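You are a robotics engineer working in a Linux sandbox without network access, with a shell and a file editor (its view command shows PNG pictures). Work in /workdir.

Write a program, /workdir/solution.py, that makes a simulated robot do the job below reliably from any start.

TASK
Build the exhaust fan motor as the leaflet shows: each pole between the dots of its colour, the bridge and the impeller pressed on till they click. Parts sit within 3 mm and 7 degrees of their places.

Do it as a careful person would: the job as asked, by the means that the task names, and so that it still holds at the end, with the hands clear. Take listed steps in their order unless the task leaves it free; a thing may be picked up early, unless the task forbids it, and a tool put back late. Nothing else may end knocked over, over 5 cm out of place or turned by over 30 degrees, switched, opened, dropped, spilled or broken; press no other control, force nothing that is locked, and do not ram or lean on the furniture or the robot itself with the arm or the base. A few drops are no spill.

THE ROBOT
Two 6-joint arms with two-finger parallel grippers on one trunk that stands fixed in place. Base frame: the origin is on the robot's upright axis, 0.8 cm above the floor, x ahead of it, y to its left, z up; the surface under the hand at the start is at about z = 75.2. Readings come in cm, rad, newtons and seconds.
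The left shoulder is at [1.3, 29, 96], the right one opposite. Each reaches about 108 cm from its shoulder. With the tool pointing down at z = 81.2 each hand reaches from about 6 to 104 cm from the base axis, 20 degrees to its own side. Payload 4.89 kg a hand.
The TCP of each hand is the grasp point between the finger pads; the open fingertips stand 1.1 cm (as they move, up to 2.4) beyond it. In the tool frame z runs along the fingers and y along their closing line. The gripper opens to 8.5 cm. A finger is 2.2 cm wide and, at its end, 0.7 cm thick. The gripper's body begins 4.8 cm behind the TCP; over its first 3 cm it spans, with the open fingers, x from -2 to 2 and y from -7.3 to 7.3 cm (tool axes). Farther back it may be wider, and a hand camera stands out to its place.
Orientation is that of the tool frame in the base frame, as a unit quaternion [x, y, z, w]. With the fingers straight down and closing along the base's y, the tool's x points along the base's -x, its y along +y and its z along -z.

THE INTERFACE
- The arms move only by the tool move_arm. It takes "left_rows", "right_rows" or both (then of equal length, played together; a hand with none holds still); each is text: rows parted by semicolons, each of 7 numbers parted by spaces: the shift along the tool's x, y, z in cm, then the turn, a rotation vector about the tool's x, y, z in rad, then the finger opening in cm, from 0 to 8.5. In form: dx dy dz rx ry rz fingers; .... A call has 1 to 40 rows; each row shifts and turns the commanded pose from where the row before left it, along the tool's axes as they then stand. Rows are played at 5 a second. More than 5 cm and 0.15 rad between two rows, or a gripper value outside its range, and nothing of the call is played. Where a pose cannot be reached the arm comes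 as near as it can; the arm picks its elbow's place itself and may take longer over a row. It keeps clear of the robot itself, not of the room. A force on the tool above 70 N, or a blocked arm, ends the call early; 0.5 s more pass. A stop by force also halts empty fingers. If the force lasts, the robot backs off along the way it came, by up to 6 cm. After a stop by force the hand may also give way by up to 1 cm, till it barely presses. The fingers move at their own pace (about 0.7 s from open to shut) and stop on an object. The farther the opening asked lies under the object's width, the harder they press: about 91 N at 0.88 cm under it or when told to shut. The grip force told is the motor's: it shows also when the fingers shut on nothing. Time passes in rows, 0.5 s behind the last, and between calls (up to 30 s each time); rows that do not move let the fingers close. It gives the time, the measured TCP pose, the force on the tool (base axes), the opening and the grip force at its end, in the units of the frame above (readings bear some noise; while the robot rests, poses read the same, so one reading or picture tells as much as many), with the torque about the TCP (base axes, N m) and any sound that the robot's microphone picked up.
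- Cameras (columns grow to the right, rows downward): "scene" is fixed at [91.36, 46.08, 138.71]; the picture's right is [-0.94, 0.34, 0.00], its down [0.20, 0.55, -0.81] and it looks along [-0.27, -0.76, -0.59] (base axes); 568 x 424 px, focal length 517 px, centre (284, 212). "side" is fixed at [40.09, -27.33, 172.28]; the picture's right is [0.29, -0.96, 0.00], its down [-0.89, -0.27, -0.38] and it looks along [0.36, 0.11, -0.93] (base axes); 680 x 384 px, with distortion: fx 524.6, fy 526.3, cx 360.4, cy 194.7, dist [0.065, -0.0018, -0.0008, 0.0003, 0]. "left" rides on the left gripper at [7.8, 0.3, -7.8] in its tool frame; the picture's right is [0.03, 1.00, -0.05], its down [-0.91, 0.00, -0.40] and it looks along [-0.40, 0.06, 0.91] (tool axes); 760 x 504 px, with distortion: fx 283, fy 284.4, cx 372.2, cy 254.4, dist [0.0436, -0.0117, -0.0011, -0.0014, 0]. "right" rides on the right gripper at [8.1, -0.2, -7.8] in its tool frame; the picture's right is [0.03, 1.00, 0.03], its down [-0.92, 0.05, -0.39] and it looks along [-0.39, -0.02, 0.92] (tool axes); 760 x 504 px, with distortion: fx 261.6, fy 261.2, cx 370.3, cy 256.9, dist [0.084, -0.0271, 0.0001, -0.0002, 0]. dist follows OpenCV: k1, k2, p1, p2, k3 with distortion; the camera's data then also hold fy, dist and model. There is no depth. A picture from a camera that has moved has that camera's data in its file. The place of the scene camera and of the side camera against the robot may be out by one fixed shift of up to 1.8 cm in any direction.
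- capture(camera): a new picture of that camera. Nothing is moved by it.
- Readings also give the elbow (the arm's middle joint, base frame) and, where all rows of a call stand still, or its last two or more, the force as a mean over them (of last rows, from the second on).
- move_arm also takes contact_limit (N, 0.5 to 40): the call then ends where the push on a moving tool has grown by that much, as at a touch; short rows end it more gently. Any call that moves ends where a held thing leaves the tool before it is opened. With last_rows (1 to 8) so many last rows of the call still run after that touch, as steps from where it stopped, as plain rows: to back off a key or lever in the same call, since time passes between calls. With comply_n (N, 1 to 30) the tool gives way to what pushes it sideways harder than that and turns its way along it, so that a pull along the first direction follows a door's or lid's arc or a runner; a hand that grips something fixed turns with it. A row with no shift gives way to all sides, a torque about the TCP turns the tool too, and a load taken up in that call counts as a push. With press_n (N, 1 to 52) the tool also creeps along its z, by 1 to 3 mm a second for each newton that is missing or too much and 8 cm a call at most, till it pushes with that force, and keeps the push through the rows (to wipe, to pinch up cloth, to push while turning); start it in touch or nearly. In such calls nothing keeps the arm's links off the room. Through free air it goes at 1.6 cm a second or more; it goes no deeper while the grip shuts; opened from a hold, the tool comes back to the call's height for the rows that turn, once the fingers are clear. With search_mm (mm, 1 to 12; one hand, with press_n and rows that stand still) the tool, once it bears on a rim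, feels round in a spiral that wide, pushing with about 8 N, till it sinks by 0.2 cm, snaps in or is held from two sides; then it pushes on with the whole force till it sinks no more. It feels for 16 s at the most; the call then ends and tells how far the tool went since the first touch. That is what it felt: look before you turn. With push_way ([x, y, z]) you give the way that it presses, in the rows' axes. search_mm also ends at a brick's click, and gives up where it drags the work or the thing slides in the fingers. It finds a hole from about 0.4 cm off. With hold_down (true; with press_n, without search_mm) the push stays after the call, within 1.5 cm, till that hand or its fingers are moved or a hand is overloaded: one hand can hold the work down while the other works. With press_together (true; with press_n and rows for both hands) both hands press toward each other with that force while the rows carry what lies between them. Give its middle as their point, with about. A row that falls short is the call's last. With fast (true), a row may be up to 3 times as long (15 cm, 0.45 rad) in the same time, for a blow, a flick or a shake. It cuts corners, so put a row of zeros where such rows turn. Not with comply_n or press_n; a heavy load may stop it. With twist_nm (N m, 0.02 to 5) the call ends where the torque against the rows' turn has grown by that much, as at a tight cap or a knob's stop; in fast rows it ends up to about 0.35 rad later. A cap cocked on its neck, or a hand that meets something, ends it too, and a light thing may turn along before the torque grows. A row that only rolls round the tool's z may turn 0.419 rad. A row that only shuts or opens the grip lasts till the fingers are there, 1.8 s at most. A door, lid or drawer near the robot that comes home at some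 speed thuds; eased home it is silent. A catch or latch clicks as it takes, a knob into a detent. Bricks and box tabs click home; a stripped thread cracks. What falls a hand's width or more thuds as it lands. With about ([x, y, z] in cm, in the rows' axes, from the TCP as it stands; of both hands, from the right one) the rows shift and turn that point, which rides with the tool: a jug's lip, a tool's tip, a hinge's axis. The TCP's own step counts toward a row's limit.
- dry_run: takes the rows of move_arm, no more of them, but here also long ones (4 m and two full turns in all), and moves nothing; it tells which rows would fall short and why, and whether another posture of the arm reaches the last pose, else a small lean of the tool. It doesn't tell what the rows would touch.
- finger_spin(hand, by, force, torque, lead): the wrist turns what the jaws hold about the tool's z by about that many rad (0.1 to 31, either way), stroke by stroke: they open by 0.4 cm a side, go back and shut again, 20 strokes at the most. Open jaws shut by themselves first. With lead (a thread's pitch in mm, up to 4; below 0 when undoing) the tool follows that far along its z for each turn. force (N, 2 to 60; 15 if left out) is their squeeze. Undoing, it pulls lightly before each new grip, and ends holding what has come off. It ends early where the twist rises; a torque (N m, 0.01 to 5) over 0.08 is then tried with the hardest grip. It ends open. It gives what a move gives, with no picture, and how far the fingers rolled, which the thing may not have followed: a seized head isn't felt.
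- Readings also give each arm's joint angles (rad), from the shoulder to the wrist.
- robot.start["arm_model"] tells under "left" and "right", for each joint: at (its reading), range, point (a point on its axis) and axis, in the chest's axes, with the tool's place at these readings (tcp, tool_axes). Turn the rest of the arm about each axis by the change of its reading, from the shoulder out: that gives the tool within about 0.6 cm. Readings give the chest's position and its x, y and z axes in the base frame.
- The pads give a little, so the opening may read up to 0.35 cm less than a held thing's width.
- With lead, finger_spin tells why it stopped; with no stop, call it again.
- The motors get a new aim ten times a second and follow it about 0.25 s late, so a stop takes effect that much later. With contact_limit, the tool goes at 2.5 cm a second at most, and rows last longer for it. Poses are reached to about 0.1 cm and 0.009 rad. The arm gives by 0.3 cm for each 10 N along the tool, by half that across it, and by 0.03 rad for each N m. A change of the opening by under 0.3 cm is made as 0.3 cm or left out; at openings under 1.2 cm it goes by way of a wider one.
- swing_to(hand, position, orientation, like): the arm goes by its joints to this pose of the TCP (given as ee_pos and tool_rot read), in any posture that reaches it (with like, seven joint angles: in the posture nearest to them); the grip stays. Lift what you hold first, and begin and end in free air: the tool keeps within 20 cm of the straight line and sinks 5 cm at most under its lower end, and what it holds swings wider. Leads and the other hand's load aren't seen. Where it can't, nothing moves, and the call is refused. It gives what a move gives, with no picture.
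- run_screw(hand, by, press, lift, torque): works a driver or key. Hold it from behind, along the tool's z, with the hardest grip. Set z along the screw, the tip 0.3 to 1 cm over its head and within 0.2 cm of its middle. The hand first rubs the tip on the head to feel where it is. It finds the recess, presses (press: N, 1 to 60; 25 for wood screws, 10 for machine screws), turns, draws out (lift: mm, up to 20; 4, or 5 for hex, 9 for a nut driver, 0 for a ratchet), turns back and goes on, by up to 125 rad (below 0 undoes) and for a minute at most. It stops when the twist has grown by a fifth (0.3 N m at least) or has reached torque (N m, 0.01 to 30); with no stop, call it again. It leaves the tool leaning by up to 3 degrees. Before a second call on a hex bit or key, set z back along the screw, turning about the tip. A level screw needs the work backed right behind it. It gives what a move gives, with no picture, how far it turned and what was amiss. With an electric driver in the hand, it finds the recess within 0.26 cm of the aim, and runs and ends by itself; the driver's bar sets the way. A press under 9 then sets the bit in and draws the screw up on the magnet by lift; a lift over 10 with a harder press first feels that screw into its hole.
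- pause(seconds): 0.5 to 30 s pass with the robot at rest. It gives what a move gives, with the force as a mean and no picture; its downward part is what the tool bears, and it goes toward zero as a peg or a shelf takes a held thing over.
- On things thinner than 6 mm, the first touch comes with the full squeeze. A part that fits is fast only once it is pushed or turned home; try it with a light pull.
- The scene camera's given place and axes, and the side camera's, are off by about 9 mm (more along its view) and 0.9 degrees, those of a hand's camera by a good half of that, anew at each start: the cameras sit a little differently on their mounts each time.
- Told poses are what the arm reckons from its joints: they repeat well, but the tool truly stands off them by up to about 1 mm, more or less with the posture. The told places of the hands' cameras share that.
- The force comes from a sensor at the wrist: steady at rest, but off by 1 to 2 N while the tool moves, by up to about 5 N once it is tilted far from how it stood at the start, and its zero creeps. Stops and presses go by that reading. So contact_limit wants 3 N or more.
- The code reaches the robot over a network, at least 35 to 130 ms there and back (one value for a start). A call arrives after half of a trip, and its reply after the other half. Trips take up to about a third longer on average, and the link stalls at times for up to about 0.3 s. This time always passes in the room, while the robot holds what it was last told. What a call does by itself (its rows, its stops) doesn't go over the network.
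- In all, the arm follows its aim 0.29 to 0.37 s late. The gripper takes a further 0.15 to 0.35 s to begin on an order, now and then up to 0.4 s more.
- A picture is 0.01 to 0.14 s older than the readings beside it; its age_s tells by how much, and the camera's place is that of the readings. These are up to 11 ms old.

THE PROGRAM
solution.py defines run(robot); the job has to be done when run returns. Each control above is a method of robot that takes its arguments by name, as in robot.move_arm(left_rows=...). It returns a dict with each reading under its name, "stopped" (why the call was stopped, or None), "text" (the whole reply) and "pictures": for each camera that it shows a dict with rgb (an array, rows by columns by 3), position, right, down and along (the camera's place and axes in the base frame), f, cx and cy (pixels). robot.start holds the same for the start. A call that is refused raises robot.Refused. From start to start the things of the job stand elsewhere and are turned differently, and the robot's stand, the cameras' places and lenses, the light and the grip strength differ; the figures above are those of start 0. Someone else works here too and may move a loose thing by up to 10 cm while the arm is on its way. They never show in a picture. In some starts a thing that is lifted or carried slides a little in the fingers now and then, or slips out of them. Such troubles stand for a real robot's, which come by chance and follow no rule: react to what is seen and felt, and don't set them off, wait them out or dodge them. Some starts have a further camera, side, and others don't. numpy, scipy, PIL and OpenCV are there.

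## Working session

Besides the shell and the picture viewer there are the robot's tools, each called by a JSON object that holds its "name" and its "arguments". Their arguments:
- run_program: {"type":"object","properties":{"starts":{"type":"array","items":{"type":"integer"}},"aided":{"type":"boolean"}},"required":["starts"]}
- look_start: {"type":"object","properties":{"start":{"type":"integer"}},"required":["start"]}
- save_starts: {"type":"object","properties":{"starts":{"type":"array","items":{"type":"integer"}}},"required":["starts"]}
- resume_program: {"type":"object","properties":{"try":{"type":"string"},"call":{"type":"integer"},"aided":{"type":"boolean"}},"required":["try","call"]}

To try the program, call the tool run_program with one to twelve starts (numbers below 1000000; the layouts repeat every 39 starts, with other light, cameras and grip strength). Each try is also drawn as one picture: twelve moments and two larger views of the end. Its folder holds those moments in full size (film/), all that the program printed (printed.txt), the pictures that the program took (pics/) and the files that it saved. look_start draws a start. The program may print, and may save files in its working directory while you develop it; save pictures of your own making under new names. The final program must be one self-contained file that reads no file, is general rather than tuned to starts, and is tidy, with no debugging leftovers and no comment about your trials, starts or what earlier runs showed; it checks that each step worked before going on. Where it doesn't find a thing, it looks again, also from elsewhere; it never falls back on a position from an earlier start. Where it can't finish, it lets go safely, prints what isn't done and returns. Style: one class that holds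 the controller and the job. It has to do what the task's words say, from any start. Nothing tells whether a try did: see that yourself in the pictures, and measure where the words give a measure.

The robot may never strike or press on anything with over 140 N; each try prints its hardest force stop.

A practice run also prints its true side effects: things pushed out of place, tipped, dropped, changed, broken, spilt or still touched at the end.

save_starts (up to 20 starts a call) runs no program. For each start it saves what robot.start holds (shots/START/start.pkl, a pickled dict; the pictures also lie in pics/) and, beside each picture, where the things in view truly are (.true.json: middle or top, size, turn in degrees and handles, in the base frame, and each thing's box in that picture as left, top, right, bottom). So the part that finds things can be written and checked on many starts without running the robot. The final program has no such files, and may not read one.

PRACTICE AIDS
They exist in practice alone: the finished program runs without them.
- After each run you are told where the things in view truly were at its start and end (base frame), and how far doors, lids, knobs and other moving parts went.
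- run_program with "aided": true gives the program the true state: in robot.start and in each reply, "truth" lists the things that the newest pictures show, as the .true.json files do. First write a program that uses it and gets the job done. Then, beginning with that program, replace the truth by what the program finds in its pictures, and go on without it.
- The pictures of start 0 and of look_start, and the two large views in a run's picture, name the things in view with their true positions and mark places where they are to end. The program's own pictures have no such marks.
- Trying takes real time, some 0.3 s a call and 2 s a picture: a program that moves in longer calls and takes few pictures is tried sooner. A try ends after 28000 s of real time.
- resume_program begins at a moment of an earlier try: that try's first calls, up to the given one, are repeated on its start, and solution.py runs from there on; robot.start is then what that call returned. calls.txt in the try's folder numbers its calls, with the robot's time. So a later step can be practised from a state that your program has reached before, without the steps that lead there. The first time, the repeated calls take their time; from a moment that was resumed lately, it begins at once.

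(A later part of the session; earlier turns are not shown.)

```bash
cd /workdir && sed -n 520,770p src/d_job.py
```

```text
                pose = turn(Z * angle) @ lying(up)
                middle, lowest = moved(pose, kind.balance), moved(pose, kind.body.corners)[:, 2].min()
                pose = shift(*(spot - middle)[:2], self.ground(spot) - lowest) @ pose
                cost = 10 - 4 * up[2] - 1.5 * pose[1, 2]
                goals += [Record(seat=None, pose=pose @ way, cost=cost, entry=.7) for way in kind.ways_up]
        return goals

    def seat_of(self, kind, pose):
        """The open seat in which a part with this pose sits (or waits for its click), or None."""
        for goal in self.seat_goals(kind):
            off = moved(pose, kind.balance) - moved(goal.pose, kind.balance)
            angle = norm((pose - goal.pose)[:3, 2]) if kind.round_seat else norm(rotvec(inverse(goal.pose) @ pose))
            if norm(off[:2]) < .24 and -.3 < off[2] < (ENTERED if kind.clicks else .2) and angle < .1:
                return goal.seat
        return None

    # ---- handling a part

    def holding(self):
        return abs(self.state['right_grip_width'] - self.load.width) < .22

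    def take(self, part, grip):
        kind, others = part.kind, self.bodies(part)
        hold = inverse(grip.tool) @ part.pose
        self.opening = grip.opening
        tips = moved(grip.tool, grid([-1.1, 1.1], [-self.opening / 2, self.opening / 2], [fingertip(self.opening)]))
        rise = moved(part.pose, kind.body.corners)[:, 2].max() + .9 - tips[:, 2].min()
        self.travel(backed(grip.tool, rise))
        pose, share = fit([self.snap()], kind.body, part.pose, LEVEL, others)
        if share < FAIR or norm((pose - part.pose)[:3, 3]) > .35:
            raise Trouble(f'the {kind.name} has been moved')
        tool = pose @ inverse(hold)
        self.feel(backed(tool, rise - .5), tool, step=.4)
        if norm((self.tool() - tool)[:3, 3]) > .45:
            raise Trouble(f'the fingers met something on the way to the {kind.name}')
        self.fingers(grip.way.width - grip.way.squeeze)
        part.width = self.state['right_grip_width']
        if abs(part.width - grip.way.width) > .25 or self.state['right_grip_force'] < 4:
            self.forget(part)
            raise Trouble(f'the fingers did not get the {kind.name}')
        off = inverse(self.tool()) @ tool
        part.hold = nudge(np.r_[off[:3, 3], rotvec(off)] * [1, 0, 1, 0, 1, 0]) @ hold
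        part.down, self.load = -tool[2, :3], part
        self.move(shift(1.5 * Z) @ self.aim, step=.6)

    def measure_hold(self, view, in_doubt):
        """Finds how the load sits in the fingers. It may have slid the way that its weight pulled; if in doubt, any way."""
        part, others, pads = self.load, self.bodies(), view.tool @ shift(1.8 * Z)
        kind, known = part.kind, view.tool @ part.hold
        pulls = [part.down, -view.tool[2, :3]][:1 + (norm(part.down + view.tool[2, :3]) > .3)]
        starts = [(known, 0.)] + [(view.tool @ shift(length * unit(pull * [1, 0, 1])) @ part.hold, .08 * length)
                                  for pull in pulls for length in np.arange(.2, 1.3, .2)]
        if in_doubt:
            prepare(view, self.wood, others)
            x, z, angle = grid(np.arange(-.9, 1, .1), np.arange(-.9, 1, .1), np.arange(-.3, .31, .03)).T
            slides = stack(Rotation.from_rotvec(np.outer(angle, Y)).as_matrix(), np.c_[x, 0 * x, z])
            tried = pads @ slides @ inverse(pads) @ known
            price = .04 + .1 * np.hypot(x, z) + .4 * np.abs(angle)
            merits = np.dot([1, .45], rate([view], kind, tried @ shift(kind.balance), 1.)) - price
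            starts += [(tried[k], price[k]) for k in leaders(tried, merits, 8, .25)]
        fits = [(*fit([view], kind.body, start, PINCHED, others, pads), price) for start, price in starts]
        pose, share, _ = max(fits, key=lambda entry: entry[1] - entry[2])
        if share > FAIR:
            part.hold = inverse(view.tool) @ pose
        elif not in_doubt:
            self.measure_hold(view, True)

    def line_up(self, goal, in_doubt):
        """Brings the load just over the goal, by sight."""
        part = self.load
        over = shift((goal.entry + 1.2) * Z) @ goal.pose @ inverse(part.hold)
        if norm((over - self.aim)[:2, 3]) < 1 and norm(rotvec(inverse(over) @ self.aim)) < .1:
            self.move(over, step=1.)
        else:
            self.travel(over)
        view = self.snap()
        self.measure_hold(view, in_doubt)
        if goal.seat is not None:
            change = self.follow_frame([view])
            if change is None or norm((change @ goal.pose - goal.pose)[:3, 3]) > .6:
                raise Trouble('the frame is no longer where it was')
            goal.pose = change @ goal.pose
        if self.clearance(goal.pose @ inverse(part.hold), part.width, self.cloud())[0] < -.1:
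            raise Trouble(f'the {part.kind.name} slid too far in the fingers')
        self.move(shift((goal.entry + .5) * Z) @ goal.pose @ inverse(part.hold))

    def height_over(self, goal):
        """How far the load still is above the goal."""
        return moved(self.tool() @ self.load.hold - goal.pose, self.load.kind.balance)[2]

    def press(self, force, **options):
        self.play([self.aim] * 6, press_n=force, push_way=(-self.aim[2, :3]).tolist(), **options)

    def clicked(self):
        return any(sound in self.sounds for sound in ('snap', 'click'))

    def put(self, goal):
        """Lowers the load into the goal till it bears, and lets it go."""
        part, kind, into_seat = self.load, self.load.kind, goal.seat is not None
        self.sounds = ''
        for attempt in range(4):
            self.line_up(goal, attempt > 1)
            self.feel(shift(-.7 * Z) @ goal.pose @ inverse(part.hold), step=.15)
            if self.height_over(goal) > ENTERED and into_seat and attempt:
                self.press(9, search_mm=1 + attempt)
                self.press(2)
            if self.height_over(goal) <= ENTERED:
                break
            self.move(shift((goal.entry + .8 - self.height_over(goal)) * Z) @ self.aim, step=.5)
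        else:
            raise Trouble(f'the {kind.name} does not go in')
        if into_seat and (kind.clicks or self.height_over(goal) > .15):
            self.press(9)
            self.press(2)
        if into_seat and self.clicked():
            self.clicked_on.add(kind.name)
        self.release()

    def release(self):
        part, self.load = self.load, None
        part.pose = self.tool() @ part.hold
        self.fingers(part.width + .5)
        self.move(backed(self.aim, 5.5), step=1.2)

    def check_seated(self, part, seat):
        """Looks whether the part sits in its seat, from two more sides if one picture leaves a doubt."""
        kind, view, others = part.kind, self.snap(), self.bodies(part)
        fits = [fit([view], kind.body, start, [.12, .12, .08, .03, .03, .04], others) for start in (seat, part.pose)]
        part.pose, share = fits[0] if fits[0][1] > fits[1][1] - .04 else fits[1]
        if share < SURE or self.seat_of(kind, part.pose) is None:
            self.examine(part)
        part.seat = self.seat_of(kind, part.pose)
        if part.seat is None:
            raise Trouble(f'the {kind.name} does not sit right')

    def press_home(self, part):
        """Pushes with the shut fingertips on a part that lies on its seat, till it clicks."""
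        spot = part.pose[:3, 3] + self.station[:3, :3] @ part.kind.clicks * self.scale
        tool = axes(self.station[:3, 0], -Z, spot + fingertip(0) * Z)
        self.travel(backed(tool, 5))
        self.fingers(0)
        self.sounds = ''
        self.feel(backed(tool, -.6), step=.3)
        if abs(self.tool()[2, 3] - tool[2, 3]) > .45:
            part.seat = None
            raise Trouble(f'the {part.kind.name} was not felt on its seat')
        for force in (25, 35, 44, 52):
            if not self.clicked():
                self.press(force)
        for _ in range(4):
            if not self.clicked() and norm(np.array(self.state['right_ft_force'])) < 61:
                self.play([backed(self.aim, -.15)] * 3)
        if self.clicked():
            self.clicked_on.add(part.kind.name)
        self.press(2)
        self.move(backed(self.aim, 5), step=1.2)
        if part.kind.name not in self.clicked_on:
            part.seat = None
            raise Trouble(f'the {part.kind.name} did not click')

    def advance(self, names):
        """Brings one part of these kinds into its seat, or into a pose from which it can go there."""
        for part in self.parts:
            if part.kind.name in names and part.kind.clicks and part.seat is not None:
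                return self.press_home(part)
        self.round_up()
        plans = [(part, self.plan(part)) for part in self.parts if part.kind.name in names and part.seat is None]
        if not plans:
            raise Trouble(f'no further {names[0].split()[-1]} was found')
        part, _ = min(plans, key=lambda plan: (plan[1].cost if plan[1] else 99) + plan[0].tries)
        part.tries += 1
        self.examine(part)
        grip = self.plan(part)
        if not grip:
            raise Trouble(f'the {part.kind.name} cannot be gripped as it lies')
        self.take(part, grip)
        self.put(grip.goal)
        return None if grip.goal.seat is None else self.check_seated(part, grip.goal.pose)

    def free_hand(self):
        """Sets down what is still held, and lifts the open hand clear."""
        part = self.load
        if not part:
            self.fingers(max(self.opening, self.state['right_grip_width'] + .5 * (self.state['right_grip_force'] > 4)))
            return self.move(backed(self.aim, np.clip(self.station[2, 3] + 14 - self.lowest(self.aim), 0, 6)), step=1.5)
        self.move(shift(3 * Z) @ self.aim, step=1.)
        goals = self.rest_goals(part, False)
        goal = self.choose_goal(part.hold, part.width, goals, self.cloud())[1]
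        pose = goal.pose if goal else shift((goals[0].pose - self.aim @ part.hold)[:3, 3]) @ self.aim @ part.hold
        self.travel(shift(5 * Z) @ pose @ inverse(part.hold))
        self.feel(shift(-9 * Z) @ self.aim, step=.25)
        return self.release()

    def undone(self, names):
        """What is left to do for these kinds of part, in words."""
        left = []
        for name in names:
            empty = len(self.open_seats(self.kinds[name]))
            if empty:
                left.append(f'{empty} x {name} not in place')
            elif self.kinds[name].clicks and name not in self.clicked_on:
                left.append(f'{name} not clicked on')
        return left

    def recover(self):
        """After a setback: frees the hand, and looks whether the frame has kept its place."""
        for _ in range(3):
            try:
                self.free_hand()
                return self.follow_frame(self.survey([(0, 0, 24, 0, .2)]))
            except Trouble as trouble:
                print(f'While freeing the hand: {trouble}.')
        raise Trouble('the hand could not be freed')

    def assemble(self):
        self.take_stock(self.get_bearings())
        for step in STEPS:
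            self.setbacks = 0
            for _ in range(20):
                if not self.undone(step) or self.setbacks > 8:
                    break
                try:
                    self.advance(step)
                except Trouble as trouble:
                    print(f'Setback: {trouble}.')
                    self.setbacks += 1
                    self.recover()
            if self.undone(step):
                raise Trouble('a step could not be finished')

    def build(self):
        try:
            self.assemble()
        except Trouble as trouble:
            print(f'Stopped: {trouble}.')
        try:
            if self.kinds and not self.load:
                self.travel(self.station @ shift(-20, 8, 26) @ DOWN)
        except Trouble as trouble:
            print(f'The hand did not get back: {trouble}.')
        left = self.undone(self.kinds) if self.kinds else ['nothing is built']
        print('Not done: ' + '; '.join(left) + '.' if left else 'The motor is built.')
```

```bash
cd /workdir && cat src/a_geom.py src/b_parts.py
```

```text
"""Builds the exhaust fan motor with the right arm and its hand camera.

Lengths are in cm, angles in rad and poses are 4 x 4 matrices. The parts are
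drawn at their nominal size; the kit's true scale is measured on the frame.
"""
from types import SimpleNamespace as Record

import cv2
import numpy as np
from scipy import ndimage
from scipy.optimize import least_squares
from scipy.spatial import ConvexHull
from scipy.spatial.transform import Rotation

PI = np.pi
X, Y, Z = np.eye(3)


# ------------------------------------------------------------------ poses

def shift(*xyz):
    pose = np.eye(4)
    pose[:3, 3] = np.ravel(xyz)
    return pose


def turn(rotvec):
    pose = np.eye(4)
    pose[:3, :3] = cv2.Rodrigues(np.array(rotvec, float))[0]
    return pose


def nudge(six):
    return shift(six[:3]) @ turn(six[3:6])


def inverse(pose):
    back = np.eye(4)
    back[:3, :3] = pose[:3, :3].T
    back[:3, 3] = -pose[:3, :3].T @ pose[:3, 3]
    return back


def rotvec(pose):
    return Rotation.from_matrix(pose[:3, :3]).as_rotvec()


def moved(pose, points):
    return np.asarray(points) @ pose[:3, :3].T + pose[:3, 3]


def norm(vectors):
    return np.linalg.norm(vectors, axis=-1)


def unit(vectors):
    return vectors / np.maximum(norm(vectors), 1e-9)[..., None]


def axes(y, z, origin=(0, 0, 0)):
    """The pose with this z axis and a y axis as near to y as may be."""
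    z = unit(np.array(z, float))
    x = unit(np.cross(y, z))
    pose = shift(origin)
    pose[:3, :3] = np.c_[x, np.cross(z, x), z]
    return pose


def stack(rotations, places):
    """Many poses at once, from their rotation matrices and their origins."""
    poses = np.tile(np.eye(4), (len(places), 1, 1))
    poses[:, :3, :3], poses[:, :3, 3] = rotations, places
    return poses


def grid(*ranges):
    return np.stack(np.meshgrid(*ranges, indexing='ij'), -1).reshape(-1, len(ranges))


DOWN = axes(Y, -Z)


# ----------------------------------------------------------------- shapes

def rectangle(x0, x1, y0, y1):
    return np.array([[x0, y0], [x1, y0], [x1, y1], [x0, y1]], float)


def circle(radius, x=0., y=0., count=24):
    angle = np.arange(count) * 2 * PI / count
    return np.c_[x + radius * np.cos(angle), y + radius * np.sin(angle)]


def level(outline, z):
    return np.c_[outline, np.full(len(outline), z)]


def line(corners, closed=False, pitch=.2):
    """Edge points along a chain of corners, each with its tangent."""
    corners = np.array(corners, float)
    ends = np.roll(corners, -1, 0) if closed else corners[1:]
    rows = []
    for a, b in zip(corners, ends):
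        count = max(1, round(norm(b - a) / pitch))
        rows += [np.r_[a + (b - a) * (i + .5) / count, unit(b - a)] for i in range(count)]
    return [('edges', np.array(rows))]


def ring(radius, z, x=0., y=0., pitch=.2):
    count = max(12, round(2 * PI * radius / pitch))
    return line(level(circle(radius / np.cos(PI / count), x, y, count), z), True, 9.)


def solid(corners, colour=None, pitch=.45):
    """A convex body: its corners, and points with normals all over its skin."""
    hull = ConvexHull(corners)
    triangles = corners[hull.simplices]
    area = norm(np.cross(triangles[:, 1] - triangles[:, 0], triangles[:, 2] - triangles[:, 0])) / 2
    count = int(area.sum() / pitch ** 2) + 1
    face = np.searchsorted(np.cumsum(area), (np.arange(count) + .5) / count * area.sum())
    a, b = (np.arange(count)[:, None] * [.7549, .5698] % 1).T
    share = np.c_[1 - a ** .5, a ** .5 * (1 - b), a ** .5 * b]
    skin = np.c_[np.einsum('nk,nkd->nd', share, triangles[face]), hull.equations[face, :3]]
    return [('solid', corners), ('skin', skin)] + ([(colour, skin)] if colour else [])


def prism(outline, z0, z1, colour=None, pitch=.45):
    return solid(np.r_[level(outline, z0), level(outline, z1)], colour, pitch)


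def wire(outline, z0, z1, pitch=.2):
    pieces = line(level(outline, z0), True, pitch) + line(level(outline, z1), True, pitch)
    for x, y in outline:
        pieces += line([[x, y, z0], [x, y, z1]], False, pitch)
    return pieces


def block(outline, z0, z1, colour=None, pitch=.2):
    return prism(outline, z0, z1, colour) + wire(outline, z0, z1, pitch)


def rod(radius, z0, z1, x=0., y=0., colour=None):
    """An upright cylinder; its two flanks are edges that depend on the view."""
    heights = np.arange(z0 + .1, z1, .2)
    flanks = np.array([[x, y, z, 0, 0, radius] for z in heights])
    return prism(circle(radius, x, y, 16), z0, z1, colour) + [('flanks', flanks)]


def put(pose, pieces):
    return [(kind, moved(pose, rows) if kind == 'solid' else np.c_[moved(pose, rows[:, :3]), rows[:, 3:] @ pose[:3, :3].T])
            for kind, rows in pieces]


def shape(pieces, scale=1.):
    def gather(wanted, width):
        rows = np.vstack([np.zeros((0, width))] + [rows for kind, rows in pieces if kind == wanted])
        rows[:, :6 if wanted == 'flanks' else 3] *= scale
        return rows

    solids = []
    for corners in (rows * scale for kind, rows in pieces if kind == 'solid'):
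        middle = (corners.min(0) + corners.max(0)) / 2
        planes = np.unique(ConvexHull(corners).equations.round(5) + 0., axis=0)
        solids.append(Record(planes=planes, corners=corners, middle=middle, radius=norm(corners - middle).max()))
    colours = {kind for kind, _ in pieces} - {'edges', 'flanks', 'solid', 'skin'}
    return Record(edges=gather('edges', 6), flanks=gather('flanks', 6), solids=solids, corners=gather('solid', 3),
                  skin=gather('skin', 6)[:, :3], paint={colour: gather(colour, 6) for colour in sorted(colours)})


def hidden(body, points, eye, slack=.02):
    """Which points the body hides from the eye; all in the body's own axes."""
    result = np.zeros(len(points), bool)
    rays = unit(points - eye)
    for piece in body.solids:
        reach = piece.middle - eye
        near = np.flatnonzero(reach @ reach - (rays @ reach) ** 2 < (piece.radius - 2 * min(slack, 0)) ** 2)
        if len(near):
            normals = piece.planes[:, :3]
            rate = (eye - points[near]) @ normals.T + 1e-12
            cut = -(points[near] @ normals.T + piece.planes[:, 3] + slack) / rate
            enter = np.where(rate < 0, cut, 0).max(1)
            leave = np.where(rate > 0, cut, 1).min(1)
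            result[near[enter < leave]] = True
    return result


def gaps(body, points, far=3.):
    """How far each point is from the body (below 0: inside it), up to far."""
    result = np.full(len(points), far)
    for piece in body.solids:
        near = np.flatnonzero(norm(points - piece.middle) < piece.radius + far)
        if len(near):
            result[near] = np.minimum(result[near], (points[near] @ piece.planes[:, :3].T + piece.planes[:, 3]).max(1))
    return result


def gap(body, points, far=3.):
    return gaps(body, points, far).min(initial=far)


def outline(body, eye):
    """The body's edge points, with tangents, that an eye in its own axes sees."""
    middle, axis, radius = body.flanks[:, :3], unit(body.flanks[:, 3:]), norm(body.flanks[:, 3:])[:, None]
    across = np.cross(axis, eye - middle)
    lean = np.minimum(radius / np.maximum(norm(across), 1e-6)[:, None], 1.)
    toward, across = unit(np.cross(across, axis)) * lean, unit(across) * np.sqrt(1 - lean ** 2)
    edges = np.vstack([body.edges] + [np.c_[middle + radius * (toward + side * across), axis] for side in (1, -1)])
    return edges[~hidden(body, edges[:, :3], eye)]


# ------------------------------------------------- the kit and the station
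# The station's axes: origin under the frame's middle on the board's top, x toward the leaflet, y to the left.

RIM, FLOOR, POST_TOP, POST_OFFSET, BOARD_THICKNESS, RAIL = 4., 1.2, 6.6, 7.8, .9, .8
SLOTS = [turn(Z * (PI / 4 + k * PI / 2)) for k in range(4)]
POCKETS = [turn(Z * k * PI / 2) for k in range(4)]
DOTS = np.vstack([moved(slot, [[5.7, -2.2, RIM], [5.7, 2.2, RIM]]) for slot in SLOTS])
BOARD = rectangle(-9.2, 15.8, -25, 25)
WALL = -28.5


def frame_pieces():
    side = line(level([[4.8, -4.8], [4.8, -.55], [5.95, -.97], [5.95, .97], [4.8, .55], [4.8, 4.8]], RIM), pitch=.25)
    side += line(level([[6.6, -5.6], [6.6, 5.6], [5.6, 6.6]], RIM), pitch=.4) + prism(rectangle(5.95, 6.6, -2, 2), FLOOR, RIM)
    half = np.array([[4.8, .55], [6.6, 1.2], [6.6, 5.6], [6.1, 6.1], [4.8, 4.8]])
    for sign in (1, -1):
        side += ring(.505, RIM + .01, 5.7, sign * 2.2) + prism(half * [1, sign], FLOOR, RIM, pitch=.6)
    collar = rectangle(3.25, 6.15, -.55, .55)
    pocket = line(level(rectangle(3.55, 5.85, -.24, .24), 2.4), True, .4) + line(level(collar, 2.4), True, .4)
    pocket += prism(collar, FLOOR, 2.4)
    pieces = ring(1.16, 1.85) + ring(9., 1., pitch=.6) + prism(circle(8.9), 0, FLOOR - .15, pitch=.7) + prism(circle(1.15), 1, 1.85)
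    for slot, place in zip(SLOTS, POCKETS):
        pieces += put(slot, side) + put(place, pocket)
    for y in (-POST_OFFSET, POST_OFFSET):
        pieces += rod(.6, RIM, POST_TOP, 0, y) + ring(.6, POST_TOP, 0, y) + rod(.3, POST_TOP, 7.5, 0, y)
    return pieces


def pole_pieces(colour):
    pieces = block(np.array([[.89, -.43], [2.2, -.9], [2.2, .9], [.89, .43]]), .5, 2.8, 'steel')
    across = np.linspace(-1.38, 1.38, 8)
    shoe = np.r_[[[-.89, -1.38]], np.c_[np.sqrt(2.35 ** 2 - across ** 2) - 3.7, across], [[-.89, 1.38]]]
    pieces += line(level(shoe, .5)) + line(level(shoe, 2.8))
    coil = np.r_[grid([-.6, .6], [-1.32, 1.32], [.48, 3.52]), grid([-.6, .6], [-1., 1.], [.17, 3.83])]
    pieces += solid(coil, 'copper')
    pieces += [('flanks', grid([-.5, -.38, -.26, .26, .38, .5], [-1, 1], [.5, 3.5], [.37], [0], [0]))]
    for sign in (1, -1):
        pieces += block(rectangle(sign * .71, sign * .89, -1.49, 1.49), 0, 4, colour)
        pieces += line([[-1.8, sign * 1.38, .5], [-1.8, sign * 1.38, 2.8]])
        pieces += prism(np.array([[-.89, 0], [-1.25, 0], [-1.77, 1.38], [-.89, 1.38]]) * [1, sign], .5, 2.8, 'steel')
        for x in (-.12, .12):
            pieces += line([[x, sign * 1.42, .7], [x, sign * 1.42, 3.3]], pitch=.3)
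            pieces += line([[x, -.9, 2 + sign * 1.96], [x, .9, 2 + sign * 1.96]], pitch=.3)
    return pieces


def separator_pieces():
    return block(rectangle(-1.1, 1.1, -.19, .19), 0, 5, 'cream', .15)


def rotor_pieces():
    pieces = rod(.5, 0, 1.3) + rod(2.19, 1.35, 3.35, colour='steel') + rod(.495, 3.35, 7.85) + rod(.345, 7.85, 9.7)
    return pieces + ring(.5, 0) + ring(2.19, 1.35) + ring(2.17, 3.35) + ring(.5, 3.4) + ring(.5, 7.85) + ring(.3, 9.72)


def bridge_pieces():
    pieces = wire(rectangle(-1.29, 1.29, -8.8, 8.8), 0, .58, .25) + rod(1.24, .58, 1.55, colour='brass')
    for y in (-8.8, -4.4, 0, 4.4):
        pieces += prism(rectangle(-1.29, 1.29, max(y - .1, -8.8), y + 4.4), 0, .58, 'slate')
    pieces += ring(1.24, .58) + ring(1.24, 1.55) + ring(.55, 1.57) + ring(.55, 0)
    for y, z in grid([-POST_OFFSET, POST_OFFSET], [0, .58]):
        pieces += ring(.35, z, 0, y, .12)
    return pieces


def impeller_pieces():
    edge = np.array([[1.7, .66, .73], [2.6, 1.28, .69], [3.6, 1.96, .63], [4.5, 2.21, .55],
                     [5.15, 2.04, .45], [5.76, 1.68, .35], [5.98, .8, .17]])
    upper, lower = edge + .9 * Z, edge * [1, -1, -1] + .9 * Z
    blade = line(np.r_[upper, lower[::-1]], pitch=.3)
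    for span in (slice(0, 2), slice(1, 4), slice(3, 7)):
        sheet = np.r_[upper[span], lower[span]]
        blade += solid(np.r_[sheet + .02 * Z, sheet - .02 * Z], 'green', .55)
    pieces = rod(1.7, 0, 2.76, colour='green') + ring(1.7, 0) + ring(1.71, 1.86) + ring(1.7, 2.76)
    for k in range(5):
        pieces += put(turn(Z * k * 2 * PI / 5), blade)
    return pieces


def grip(axis, width, spots, face, cost=0., squeeze=.55):
    """A way to hold a part: the closing line, spots for the pads' ends and the face that the pads should cover."""
    return Record(axis=np.array(axis, float), width=width, spots=np.array(spots, float), face=face, cost=cost, squeeze=squeeze)


def make_kinds(scale):
    """The kinds of part.

    ups: the axes that may point up at rest; folds: how often it repeats round its z (0: round); seats: its poses in the
    frame; entry: how far above a seat it first meets the work; twins: turns after which it looks much the same;
    ways_up: turns after which it is the same; clicks: the spot on which the fingertips press it home.
    """
    def span(low, high):
        return np.linspace(low, high, round((high - low) / .1) + 1)

    def flip(axis, height):
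        return shift(height * scale * Z) @ turn(PI * axis) @ shift(-height * scale * Z)

    def kind(name, pieces, balance, ups, folds, seats, entry, grips, twins=(), ways_up=(), round_seat=False, clicks=None):
        for way in grips:
            way.width, way.spots, way.face = way.width * scale, way.spots * scale, way.face * scale
        body, balance = shape(pieces, scale), np.array(balance) * scale
        return Record(name=name, body=body, balance=balance, ups=ups, folds=folds, grips=grips, twins=twins, clicks=clicks,
                      seats=[way @ shift(np.array(place) * scale) for way, place in seats], entry=entry * scale,
                      ways_up=[np.eye(4), *ways_up], round_seat=round_seat, radius=norm(body.corners - balance).max(),
                      paint=next(each for each in PAINTS if each in body.paint), aspects=aspects(body, balance))

    middle, spokes = np.eye(4), level(circle(1.)[:12], 0)
    kinds = [kind(f'{colour} pole', pole_pieces(colour), [.1, 0, 1.9], [Z, Y, -Y, X, -X, -Z], 1,
                  [(slot, [3.7, 0, FLOOR]) for slot in SLOTS], 2.3,
                  [grip(X, 1.8, [[0, 0, 3.]], grid([0], span(-1.5, 1.5), span(2.9, 4))),
                   grip(Y, 3., [[0, 0, 2.9], [0, 0, 2.], [0, 0, 1.1]], grid(span(-.9, .9), [0], span(0, 4)), .2),
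                   grip(X, 3.55, [[.42, 0, 1.6]], grid([0], span(-.9, .9), span(.5, 2.8)), 3.)],
                  twins=[flip(axis, 2) for axis in (X, Y, Z)]) for colour in ('red', 'blue')]
    kinds.append(kind('separator', separator_pieces(), [0, 0, 2.5], [Z, Y, X], 2,
                      [(pocket, [4.7, 0, FLOOR]) for pocket in POCKETS], 1.2,
                      [grip(Y, .4, [[0, 0, 3.9], [0, 0, 1.1]], grid(span(-1.1, 1.1), [0], span(0, 5))),
                       grip(X, 2.2, [[0, 0, z] for z in (3.9, 4.5, 1.1, .5)], grid([0], span(-.2, .2), span(0, 5)), 1.5, .45)],
                      ways_up=[flip(X, 2.5)]))
    kinds.append(kind('rotor', rotor_pieces(), [0, 0, 2.7], [Z, X], 0, [(middle, [0, 0, .6])], 2.1,
                      [grip(axis, 1., [[0, 0, 5.4]], grid([0], [0], span(3.5, 7.8)), 0, .9) for axis in spokes], round_seat=True))
    kinds.append(kind('bridge', bridge_pieces(), [0, 0, .4], [Z, X], 2, [(middle, [0, 0, POST_TOP])], 3.8,
                      [grip(X, 2.6, [[0, 0, -.1]], grid([0], span(-2, 2), span(0, .6)), 0, .9),
                       grip(Y, 2.5, [[0, 0, .75]], grid([0], [0], span(.6, 1.6)), 3., .9)], clicks=[0, 2.8, .58]))
    kinds.append(kind('impeller', impeller_pieces(), [0, 0, 1.2], [Z, -Z], 5, [(turn(-PI / 2 * Z), [0, 0, 8.5])], 1.9,
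                      [grip(axis, 3.4, [[0, 0, 1.9]], grid([0], [0], span(0, 2.8)), 0, .7) for axis in spokes],
                      round_seat=True, clicks=[0, 0, 2.76]))
    return {each.name: each for each in kinds}


def holder_pieces():
    """The wooden holders on the board."""
    pieces = prism(circle(2., -4.8, -15.5), 0, 1.3)
    for y in (11.4, 15., 18.6, 22.2):
        pieces += block(rectangle(10.6, 13.8, y - .67, y + .67), 0, 1., pitch=.3)
    for y in (-7., 3.):
        pieces += block(rectangle(12.1, 15.3, y - .4, y + .4), 0, .78, pitch=.3)
    return pieces


def room_shape(scale):
    """Board, bench, wall, leaflet and the space taken by the neighbouring machine."""
    leaflet = np.r_[grid([17.7, 60], [-26, 18], [-1]), grid([36.5, 60], [-26, 18], [30])]
    boxes = [(BOARD * scale, -20, 0), (rectangle(-45, 60, -40, 90), -20, -BOARD_THICKNESS * scale),
             (rectangle(-90, 60, -60, WALL), -20, 120), (rectangle(-8, 60, 28.5, 90), -20, 4),
             (rectangle(-2, 60, 34.5, 90), -20, 16), (rectangle(14, 60, 32, 90), -20, 26)]
    return shape([('solid', leaflet)] + [('solid', np.r_[level(plan, z0), level(plan, z1)]) for plan, z0, z1 in boxes])


def fingertip(opening):
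    """How far the fingertips stand beyond the TCP."""
    return float(np.interp(opening, [0, 1.5, 3, 5, 7, 8.5], [2.35, 2.35, 2.28, 2.05, 1.6, 1.08]))


def hand_shape(opening):
    """Wrist, camera and plug; then what the camera sees of the hand: the palm and the fingers."""
    tip, half = fingertip(opening), opening / 2
    wrist = circle(4.2, count=12)
    pieces = [np.r_[level(wrist, -30), level(wrist, -7.5)], grid([6.8, 11.2], [-2, 2], [-11.5, -8.6]),
              grid([-6.5, -3], [-2.5, 2.5], [-13.5, -8]), grid([-2, 2], [-4, 4], [-8, -4.8])]
    for sign in (1, -1):
        link = np.r_[grid([-2, 2], [min(half + .2, .62 * half + .45), half + 3.2], [tip - 4.2, tip - 6]),
                     grid([-2, 2], [.6, half / 2 + 5.3], [-8])]
        back = np.r_[grid([-.8, .8], [half + .3, half + 1.2], [tip - .3]), grid([-.8, .8], [half + 1.5], [tip - .65]),
                     grid([-.8, .8], [half + .3, half + 1.65], [tip - 4.5])]
        finger = [grid([-1.1, 1.1], [half, half + .75], [tip - 3.8, tip]), back, link]
        pieces += [corners * [1, sign, 1] for corners in finger]
    return shape([('solid', corners.astype(float)) for corners in pieces])
```

```bash
cd /workdir && cat src/c_vision.py src/c2_search.py src/y_dev.py src/z_dev.py src/z_drop.py src/z_d1.py src/z_run.py
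```

```text
# ----------------------------------------------------------------- vision

def make_view(picture):
    told = shift(picture['position'])
    left, _, right = np.linalg.svd(np.c_[picture['right'], picture['down'], picture['along']])
    told[:3, :3] = left @ right
    return Record(image=np.asarray(picture['rgb'], np.float32), told=told, pose=told, screens=[], maps={},
                  focal=np.array([picture['f'], picture.get('fy', picture['f'])]),
                  centre=np.array([picture['cx'], picture['cy']]), lens=np.array(picture.get('dist', np.zeros(5)), float))


def project(view, points, pose=None):
    """Pixels of points; those out of the lens's range land far outside the picture."""
    pose = view.pose if pose is None else pose
    local = (points - pose[:3, 3]) @ pose[:3, :3]
    depth = np.maximum(local[..., 2], 1e-3)
    x, y = local[..., 0] / depth, local[..., 1] / depth
    k1, k2, p1, p2, k3 = view.lens
    r = x * x + y * y
    gain = np.where(r < 2.4, 1 + r * (k1 + r * (k2 + r * k3)), 9.)
    bent = np.stack([x * gain + 2 * p1 * x * y + p2 * (r + 2 * x * x), y * gain + p1 * (r + 2 * y * y) + 2 * p2 * x * y], -1)
    return np.clip(bent * view.focal + view.centre, -9999, 9999)


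def cast(view, pixels, z):
    """Where the rays through these pixels meet the level z."""
    flat = (np.reshape(pixels, (-1, 1, 2)) - view.centre) / view.focal
    flat = cv2.undistortPoints(flat, np.eye(3), view.lens).reshape(-1, 2)
    rays = level(flat, 1.) @ view.pose[:3, :3].T
    return view.pose[:3, 3] + rays * ((z - view.pose[2, 3]) / np.minimum(rays[:, 2:], -1e-3))


def inside(view, pixels, border=4):
    height, width = view.image.shape[:2]
    return ((pixels > border) & (pixels < [width - border - 1, height - border - 1])).all(-1)


def sample(image, pixels):
    flat = pixels.reshape(-1, 2).astype(np.float32)
    padded = np.pad(flat, ((0, 1024 - len(flat) % 1024), (0, 0))).reshape(-1, 1024, 2)
    values = cv2.remap(image, padded, None, cv2.INTER_LINEAR)
    return values.reshape(-1, *image.shape[2:])[:len(flat)].reshape(*pixels.shape[:-1], *image.shape[2:])


def in_sight(view, points, others=()):
    """Which points lie in the picture, behind neither the hand nor one of the other bodies."""
    seen = inside(view, project(view, points))
    for body, pose in list(others) + [(body, view.told @ pose) for body, pose in view.screens]:
        back = inverse(pose)
        seen[seen] = ~hidden(body, moved(back, points[seen]), moved(back, view.pose[:3, 3]), -.05)
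    return seen


def seen_edges(view, body, pose, others=()):
    """Visible edge points in the body's axes, with their pixels and their normals in the picture."""
    edges = outline(body, moved(inverse(pose), view.pose[:3, 3]))
    points = moved(pose, edges[:, :3])
    end_on = np.abs((unit(points - view.pose[:3, 3]) * (edges[:, 3:] @ pose[:3, :3].T)).sum(1)) > .97
    edges = edges[in_sight(view, points, others) & ~end_on]
    pixels = project(view, moved(pose, edges[:, :3]))
    along = unit(project(view, moved(pose, edges[:, :3] + .01 * edges[:, 3:])) - pixels)
    return edges[:, :3], pixels, along[:, ::-1] * [1, -1]


def shown_share(view, body, pose, others):
    """How much of the body's near side the picture shows."""
    return in_sight(view, moved(pose, outline(body, moved(inverse(pose), view.pose[:3, 3]))[:, :3]), others).mean()


def match_edges(view, body, pose, reach, others=()):
    """Pairs each visible edge point with the likeliest step of colour within reach (pixels) of it.

    A point is worth more, the fewer edges run the way that its own does.
    """
    points, pixels, normals = seen_edges(view, body, pose, others)
    worth = (normals @ np.linalg.inv(normals.T @ normals + (.04 * len(points) + 1) * np.eye(2)) * normals).sum(1)
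    worth *= len(points) / max(worth.sum(), 1e-9)
    steps = np.arange(-reach - 1.5, reach + 1.6, .5)
    spots = pixels[:, None] + steps[:, None] * normals[:, None]
    along = (normals[:, ::-1] * [1, -1])[:, None]
    profile = np.mean([sample(view.image, spots + side * along) for side in (-1.5, -.5, .5, 1.5)], 0)
    slope = norm(profile[:, 3:] + profile[:, 2:-1] - profile[:, 1:-2] - profile[:, :-3]) / 2
    slope /= np.sqrt(profile.mean((1, 2)) / 100 + .2)[:, None]
    before, here, after = slope[:, :-2], slope[:, 1:-1], slope[:, 2:]
    offset = steps[2:-3] + .25 + .25 * (after - before) / np.maximum(2 * here - before - after, 1e-6)
    peak = (here >= before) & (here > after) & (here > 3.5)
    merit = np.where(peak, np.sqrt(here) * np.exp(-np.minimum(np.abs(offset) / reach, 3) ** 2), 0)
    rows, best = np.arange(len(points)), merit.argmax(1)
    found = merit[rows, best] > 0
    offset, strength = offset[rows, best][found], here[rows, best][found]
    return Record(points=points[found], normals=normals[found], pixels=pixels[found] + offset[:, None] * normals[found],
                  weight=np.minimum(strength / 14, 1.), worth=worth[found], total=len(points))


def misfit(view, match, pose, camera=None):
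    return ((project(view, moved(pose, match.points), camera) - match.pixels) * match.normals).sum(1)


def solve(errors, start, weight, spread, soft):
    """Robust least squares of errors(x), with x held near 0 to within spread."""
    x = start.copy()
    first = errors(x)
    slopes = np.array([errors(x + step) - first for step in 1e-4 * np.eye(len(x))]).T / 1e-4
    for _ in range(4):
        left = first + slopes @ (x - start)
        weighted = slopes.T * weight / (1 + (left / soft) ** 2) ** 2
        x -= np.linalg.solve(weighted @ slopes + np.diag(spread ** -2.), weighted @ left + x / spread ** 2)
    return x


def fit(views, body, pose, spread, others, basis=None):
    """Refines a pose on the body's edges. spread says how far it may be out along and about the basis's axes.

    Gives the pose and the share of the visible edge points that then lie on an edge of the pictures.
    """
    pivot = np.eye(4) if basis is None else basis.copy()
    if basis is None:
        pivot[:3, 3] = moved(pose, body.corners.mean(0))
    rest = inverse(pivot) @ pose
    x, share = np.zeros(6), 0.
    for reach in (4, 3, 2, 1.5):
        matches = [match_edges(view, body, pivot @ nudge(x) @ rest, reach, others) for view in views]
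        weight = np.concatenate([match.weight for match in matches])
        if len(weight) < 12:
            return pose, 0.

        def errors(six):
            return np.concatenate([misfit(view, match, pivot @ nudge(six) @ rest) for view, match in zip(views, matches)])

        x = solve(errors, x, weight * 25 * len(views) / len(weight), np.array(spread, float), .7 * reach)
        worth = np.sqrt(weight) * np.concatenate([match.worth for match in matches])
        share = worth[np.abs(errors(x)) < .7].sum() / sum(match.total for match in matches)
    return pivot @ nudge(x) @ rest, share


def dot_blobs(view):
    """The middles of the compact red and blue patches of a picture, each with 0 for red or 1 for blue."""
    red, green, blue = np.log(cv2.GaussianBlur(view.image, (0, 0), .8) + 12).transpose(2, 0, 1)
    found = []
    for colour, mask in enumerate(((red - green > .42) & (green - blue < .45 * (red - green)),
                                   (blue - green > .25) & (blue - red > .4))):
        _, _, boxes, middles = cv2.connectedComponentsWithStats(mask.astype(np.uint8))
        found += [[*middle, colour] for (_, _, width, height, area), middle in zip(boxes[1:], middles[1:])
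                  if 8 < area < 900 and area > .55 * width * height and max(width, height) < 2.2 * min(width, height)]
    return np.reshape(found, (-1, 3))


def find_dots(view, z):
    """The frame's ring of dots, taken to lie at the level z: its pose, its seeming scale and the dots' pixels."""
    blobs = dot_blobs(view)
    if len(blobs) < 5:
        return None
    places = cast(view, blobs[:, :2], z) @ [1, 1j, 0]
    model = DOTS @ [1, 1j, 0]
    best = None
    for first, second, other in grid(range(len(blobs)), range(len(blobs)), [3, 4, 5]):
        factor = (places[second] - places[first]) / (model[other] - model[0])
        if not .8 < abs(factor) < 1.2:
            continue
        middle = places[first] - factor * model[0]
        factor /= 1j ** round(np.angle(factor) / (PI / 2))
        distances = np.abs((middle + factor * model)[:, None] - places)
        near = np.flatnonzero(distances.min(1) < .45)
        merit = (1 - distances.min(1)[near]).sum()
        if len(near) >= 6 and (best is None or merit > best.merit):
            mates = blobs[distances.argmin(1)[near]]
            best = Record(merit=merit, scale=abs(factor), which=near, pixels=mates[:, :2], colours=mates[:, 2],
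                          pose=shift(middle.real, middle.imag, z - RIM * abs(factor)) @ turn(Z * np.angle(factor)))
    return best


# ------------------------------------------------------ searching for a part

# A paint's ranges of log(red / green) and log(green / blue), taken against the board's wood, and how soft their ends are.
PAINTS = {'red': (.3, 9, -9, .35, .25), 'blue': (-9, .2, -9, -.5, .15), 'copper': (.12, 9, .12, 9, .15),
          'green': (-9, -.5, -.28, .6, .2), 'brass': (-.15, .3, .25, 9, .15), 'slate': (-.58, -.24, -.68, -.2, .1),
          'cream': (-.26, -.045, -.2, .12, .04), 'steel': (-.34, -.02, -.56, -.1, .06)}
SEEN_FROM = Rotation.from_euler('yz', np.c_[np.arccos(np.linspace(-.995, .995, 200)), 2.39996 * np.arange(200)]).apply(Z)
EDGE_COUNT, PAINT_COUNT = 56, 24


def tint(view):
    logs = np.log(cv2.GaussianBlur(view.image, (0, 0), .8) + 6)
    return logs[..., :2] - logs[..., 1:]


def prepare(view, wood, others):
    """Maps of a picture: its paints, its edges' directions (sharp and blurred) and the depth of what is known in it."""
    if not view.maps:
        a, b = (tint(view) - np.float32(wood)).transpose(2, 0, 1)
        view.maps['paint'] = np.array([np.clip(np.minimum(np.minimum(a - a0, a1 - a), np.minimum(b - b0, b1 - b)) / soft + .5, 0, 1)
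                                       for a0, a1, b0, b1, soft in PAINTS.values()], np.float16)
        layers = np.dstack([np.log(cv2.GaussianBlur(view.image.mean(2), (0, 0), .8) + 15), 1.5 * a, .7 * b])
        slope = cv2.Sobel(layers, -1, 1, 0, scale=1 / 8) + 1j * cv2.Sobel(layers, -1, 0, 1, scale=1 / 8)
        doubled = (slope ** 2).sum(2) / ((np.abs(slope) ** 2).sum(2) + .04 ** 2)
        for blur in (1., 3.):
            both = cv2.GaussianBlur(np.dstack([doubled.real, doubled.imag]), (0, 0), blur)
            view.maps[blur] = (both / np.sqrt(norm(both) + .1)[..., None]).astype(np.float16)
    depth = np.full(view.image.shape[:2], 999, np.float32)
    placed = list(others) + [(body, view.told @ pose) for body, pose in view.screens]
    solids = [moved(pose, piece.corners) for body, pose in placed for piece in body.solids]
    for corners in sorted(solids, key=lambda corners: -(corners @ view.pose[:3, 2]).max()):
        pixels = project(view, corners)
        if inside(view, pixels).any():
            far = ((corners - view.pose[:3, 3]) @ view.pose[:3, 2]).max()
            cv2.fillConvexPoly(depth, cv2.convexHull(pixels.astype(np.int32)), float(far))
    depth[[0, -1]] = depth[:, [0, -1]] = 0
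    view.maps['depth'] = depth


def aspects(body, middle):
    """For each side that the body may be seen from, some of its edge points, their tangents and some painted points."""
    def some(rows, count):
        return rows[((np.arange(count) + .5) * len(rows) / count).astype(int)]

    points, tangents, paints = [], [], []
    for eye in middle + 22 * SEEN_FROM:
        edges = outline(body, eye)
        edges = some(edges[np.abs(edges[:, 3:] @ unit(eye - middle)) < .93], EDGE_COUNT)
        patches = []
        for colour, skin in body.paint.items():
            shown = skin[((unit(eye - skin[:, :3]) * skin[:, 3:]).sum(1) > .2) & ~hidden(body, skin[:, :3], eye), :3]
            if len(shown):
                patches.append(level(some(shown, PAINT_COUNT), list(PAINTS).index(colour)))
        patches = some(np.vstack(patches), PAINT_COUNT)
        points.append(np.r_[edges[:, :3], patches[:, :3]] - middle)
        tangents.append(edges[:, 3:])
        paints.append(patches[:, 3])
    return Record(points=np.float32(points), tangents=np.float32(tangents), paints=np.intp(paints))


def rate(views, kind, poses, blur):
    """How well the pictures show the part's edges and its paints at each of many poses of its balance point."""
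    sums, counts = np.zeros((2, 2, len(poses)))
    for view in views:
        height, width = view.image.shape[:2]
        shown = np.flatnonzero(inside(view, project(view, poses[:, :3, 3])))
        for batch in np.array_split(shown, len(shown) // 600 + 1):
            local = np.float32(inverse(view.pose) @ poses[batch])
            back, middle = local[:, :3, :3].transpose(0, 2, 1), local[:, None, :3, 3]
            side = ((middle @ local[:, :3, :3])[:, 0] @ SEEN_FROM.T).argmin(1)
            x, y, z = (kind.aspects.points[side] @ back + middle).transpose(2, 0, 1)
            x, y = x / np.maximum(z, 1), y / np.maximum(z, 1)
            r = np.minimum(x * x + y * y, 3)
            gain = 1 + r * (float(view.lens[0]) + r * float(view.lens[1]))
            column = np.clip(x * gain * float(view.focal[0]) + float(view.centre[0] + .5), 0, width - 1).astype(int)
            row = np.clip(y * gain * float(view.focal[1]) + float(view.centre[1] + .5), 0, height - 1).astype(int)
            pixel = row * width + column
            weight = (z < view.maps['depth'].take(pixel)) * np.minimum(22 / norm(middle), 1) ** 2
            tx, ty, tz = (kind.aspects.tangents[side] @ back).transpose(2, 0, 1)
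            tx, ty = tx - x[:, :EDGE_COUNT] * tz, ty - y[:, :EDGE_COUNT] * tz
            doubled = view.maps[blur].reshape(-1, 2).take(pixel[:, :EDGE_COUNT], 0)
            edges = (doubled[..., 0] * (ty * ty - tx * tx) - doubled[..., 1] * (2 * tx * ty)) / (tx * tx + ty * ty + 1e-6)
            paints = view.maps['paint'].take(kind.aspects.paints[side] * (height * width) + pixel[:, EDGE_COUNT:])
            for k, (values, weights) in enumerate(((edges, weight[:, :EDGE_COUNT]), (paints, weight[:, EDGE_COUNT:]))):
                sums[k, batch] += (values * weights).mean(1)
                counts[k, batch] += weights.mean(1)
    return sums / (counts + .5)


def leaders(poses, merits, count, apart):
    """The numbers of the best poses that differ from each other."""
    order = np.argsort(-merits)[:40 * count]
    marks = (poses[order, :3] * [1.2, 1.2, 1.2, 1]).reshape(-1, 12)
    chosen = []
    while len(order) and len(chosen) < count:
        chosen.append(order[0])
        other = norm(marks - marks[0]) > apart
        order, marks = order[other], marks[other]
    return chosen


def climb(views, kind, poses, loose, count=60):
    """Betters the likeliest of many poses of the balance point; only loose ones may tilt and rise."""
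    def merit(tried, blur):
        return np.dot([1, .45], rate(views, kind, tried, blur))

    random = np.random.default_rng(0)
    poses = poses[leaders(poses, merit(poses, 3.), count, 1.1)]
    freedom = np.array([1, 1, loose, loose, loose, 1.]) * np.repeat([1, 1.3 / kind.radius], 3)
    for size, blur in [(.3, 3.)] * (1 + 3 * loose) + [(.16, 3.), (.12, 1.), (.07, 1.)] * (1 + loose):
        steps = random.normal(size=(len(poses), 24, 6)) * size * freedom
        steps[:, 0] = 0
        steps, tried = steps.reshape(-1, 6), np.repeat(poses, 24, 0)
        tried = stack(Rotation.from_rotvec(steps[:, 3:]).as_matrix() @ tried[:, :3, :3], tried[:, :3, 3] + steps[:, :3])
        merits = merit(tried, blur).reshape(-1, 24)
        poses = tried[24 * np.arange(len(poses)) + merits.argmax(1)]
    return poses[leaders(poses, merits.max(1), count, 1.1)]

import pickle, time, sys
np.set_printoptions(precision=3, suppress=True, linewidth=200)
def six(T): return ' '.join(f'{x:.2f}' for x in T[:3,3])+' / '+' '.join(f'{x:.1f}' for x in np.degrees(rotvec(T)))
def log(*a): print(*a,file=open('log.txt','a'))
_fit=fit; FITS=[]
def fit(views,body,pose,spread,others,basis=None):
    P,sh=_fit(views,body,pose,spread,others,basis); who=sys._getframe(1).f_code.co_name
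    if who!='judge':
        nm=next((k for k,v in ME.kinds.items() if v.body is body),'frame'); FITS.append((who,nm,[v.n for v in views],pose,P,sh))
        log(f'   fit {who} {nm} {[v.n for v in views]} d {six(inverse(pose)@P)} share {sh:.2f}')
    return P,sh
class Dev(MotorBuilder):
    n=1
    def play(s,poses,**o):
        s.n+=(len(poses)+39)//40
        try: return super().play(poses,**o)
        finally:
            st=s.state; o.pop('push_way',0)
            extra=[l for l in st['text'].split('\n') if not l.startswith(('left','right_','right joints','chest','clock','truth'))]
            off=norm((s.tool()-s.aim)[:3,3])
            if o or extra or off>.3: log(f'  #{s.n} t{st["clock"]}',o,'at',st['right_ee_pos'],f'off {off:.2f} F',st['right_ft_force'],'g',st['right_grip_width'],st['right_grip_force'],str(extra).replace('the force on the tool changed by as much as was asked; the commanded pose now lies on the row\'s line, as far along as the tool got','CONTACT')[:300])
    def snap(s):
        v=super().snap(); s.n+=1; v.n=s.n
        d={k:x for k,x in vars(v).items() if k not in('image','maps')}; d['image']=v.image.astype(np.uint8)
        d['parts']=[{**vars(p),'kind':p.kind.name,'load':p is s.load} for p in s.parts]; d['truth']=TRUTH[-1]; d['state']={k:x for k,x in s.state.items() if k.startswith('right')}
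        d['me']={k:getattr(s,k,None) for k in('mount','frame','scale','slot_colours','wood','opening','aim','last_seen','brackets')}
        pickle.dump(d,open(f'v{s.n:04d}.pkl','wb')); return v
    def find(s,k,v):
        t=time.time(); r=super().find(k,v); log(f'   find {k.name} in {len(v)}: {six(inverse(s.station)@r.pose)} merit {r.merit:.2f} {time.time()-t:.0f}s'); return r
    def take(s,p,g):
        e=g.goal.pose@inverse(p.pose)@g.tool
        log(f"== take {p.kind.name} #{s.n} from {six(inverse(s.station)@p.pose)} seat {g.goal.seat} c{g.cost:.1f} w{g.way.width:.2f} o{g.opening:.1f} tip{moved(inverse(p.pose)@g.tool,2.3*Z).round(1)} t{np.degrees(np.arccos(-g.tool[2,2])):.0f}/{np.degrees(np.arccos(-e[2,2])):.0f} r{s.posture(g.tool)[1]:.1f}/{s.posture(e)[1]:.1f}")
        super().take(p,g); log('  held',s.state['right_grip_width'],s.state['right_grip_force'])
    def height_over(s,pose):
        if getattr(s,'hn',0)!=s.n: s.hn=s.n; log('   err',six(inverse(pose.pose)@s.tool()@s.load.hold))
        return super().height_over(pose)
    def check_seated(s,p,q):
        try: super().check_seated(p,q)
        finally:
            g=min((s.frame@x for x in p.kind.seats),key=lambda g:norm((g-p.pose)[:2,3])); log('  seated',p.seat,six(inverse(g)@p.pose))
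    def recover(s):
        log('!! SETBACK',s.n,sys.exc_info()[1]); print('  at call',s.n); super().recover()
TRUTH=[None]
class Spy:
    def __init__(s,r): s.r=r
    def __getattr__(s,k): return getattr(s.r,k)
    def capture(s,**k):
        r=s.r.capture(**k); TRUTH.append(r.get('truth')); return r
def run(robot):
    global ME
    ME=Dev(Spy(robot))
    try: ME.build()
    finally: pickle.dump(FITS,open('fits.pkl','wb'))
import zlib
_Dev=Dev
class Dev(_Dev):
    drops=None
    def line_up(s,goal,d):
        if s.drops is None: s.drops=dict(DROPS); s.rr=np.random.default_rng(zlib.crc32(s.frame.tobytes()))
        nm=s.load.kind.name
        if s.drops.get(nm,0)>0 and not getattr(s,'skip',0) and s.load.pose[2,2]>.99 and goal.seat is not None:
            s.drops[nm]-=1; r=s.rr; T=s.aim.copy()
            s.move(shift(0,0,r.uniform(6,8))@T)
            if r.random()<.5: s.move(shift(*(r.uniform(0,.6)*(s.frame-T)[:2,3]),0)@s.aim)
            s.move(s.aim@turn([r.normal()*.12,r.normal()*.12,0])); log('!! inject drop',nm,s.n)
            s.fingers(s.load.width+.8)
        super().line_up(goal,d)
DROPS={'red pole':1,'blue pole':1,'separator':3,'rotor':1,'bridge':1,'impeller':1}


def run(robot):
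    MotorBuilder(robot).build()
```

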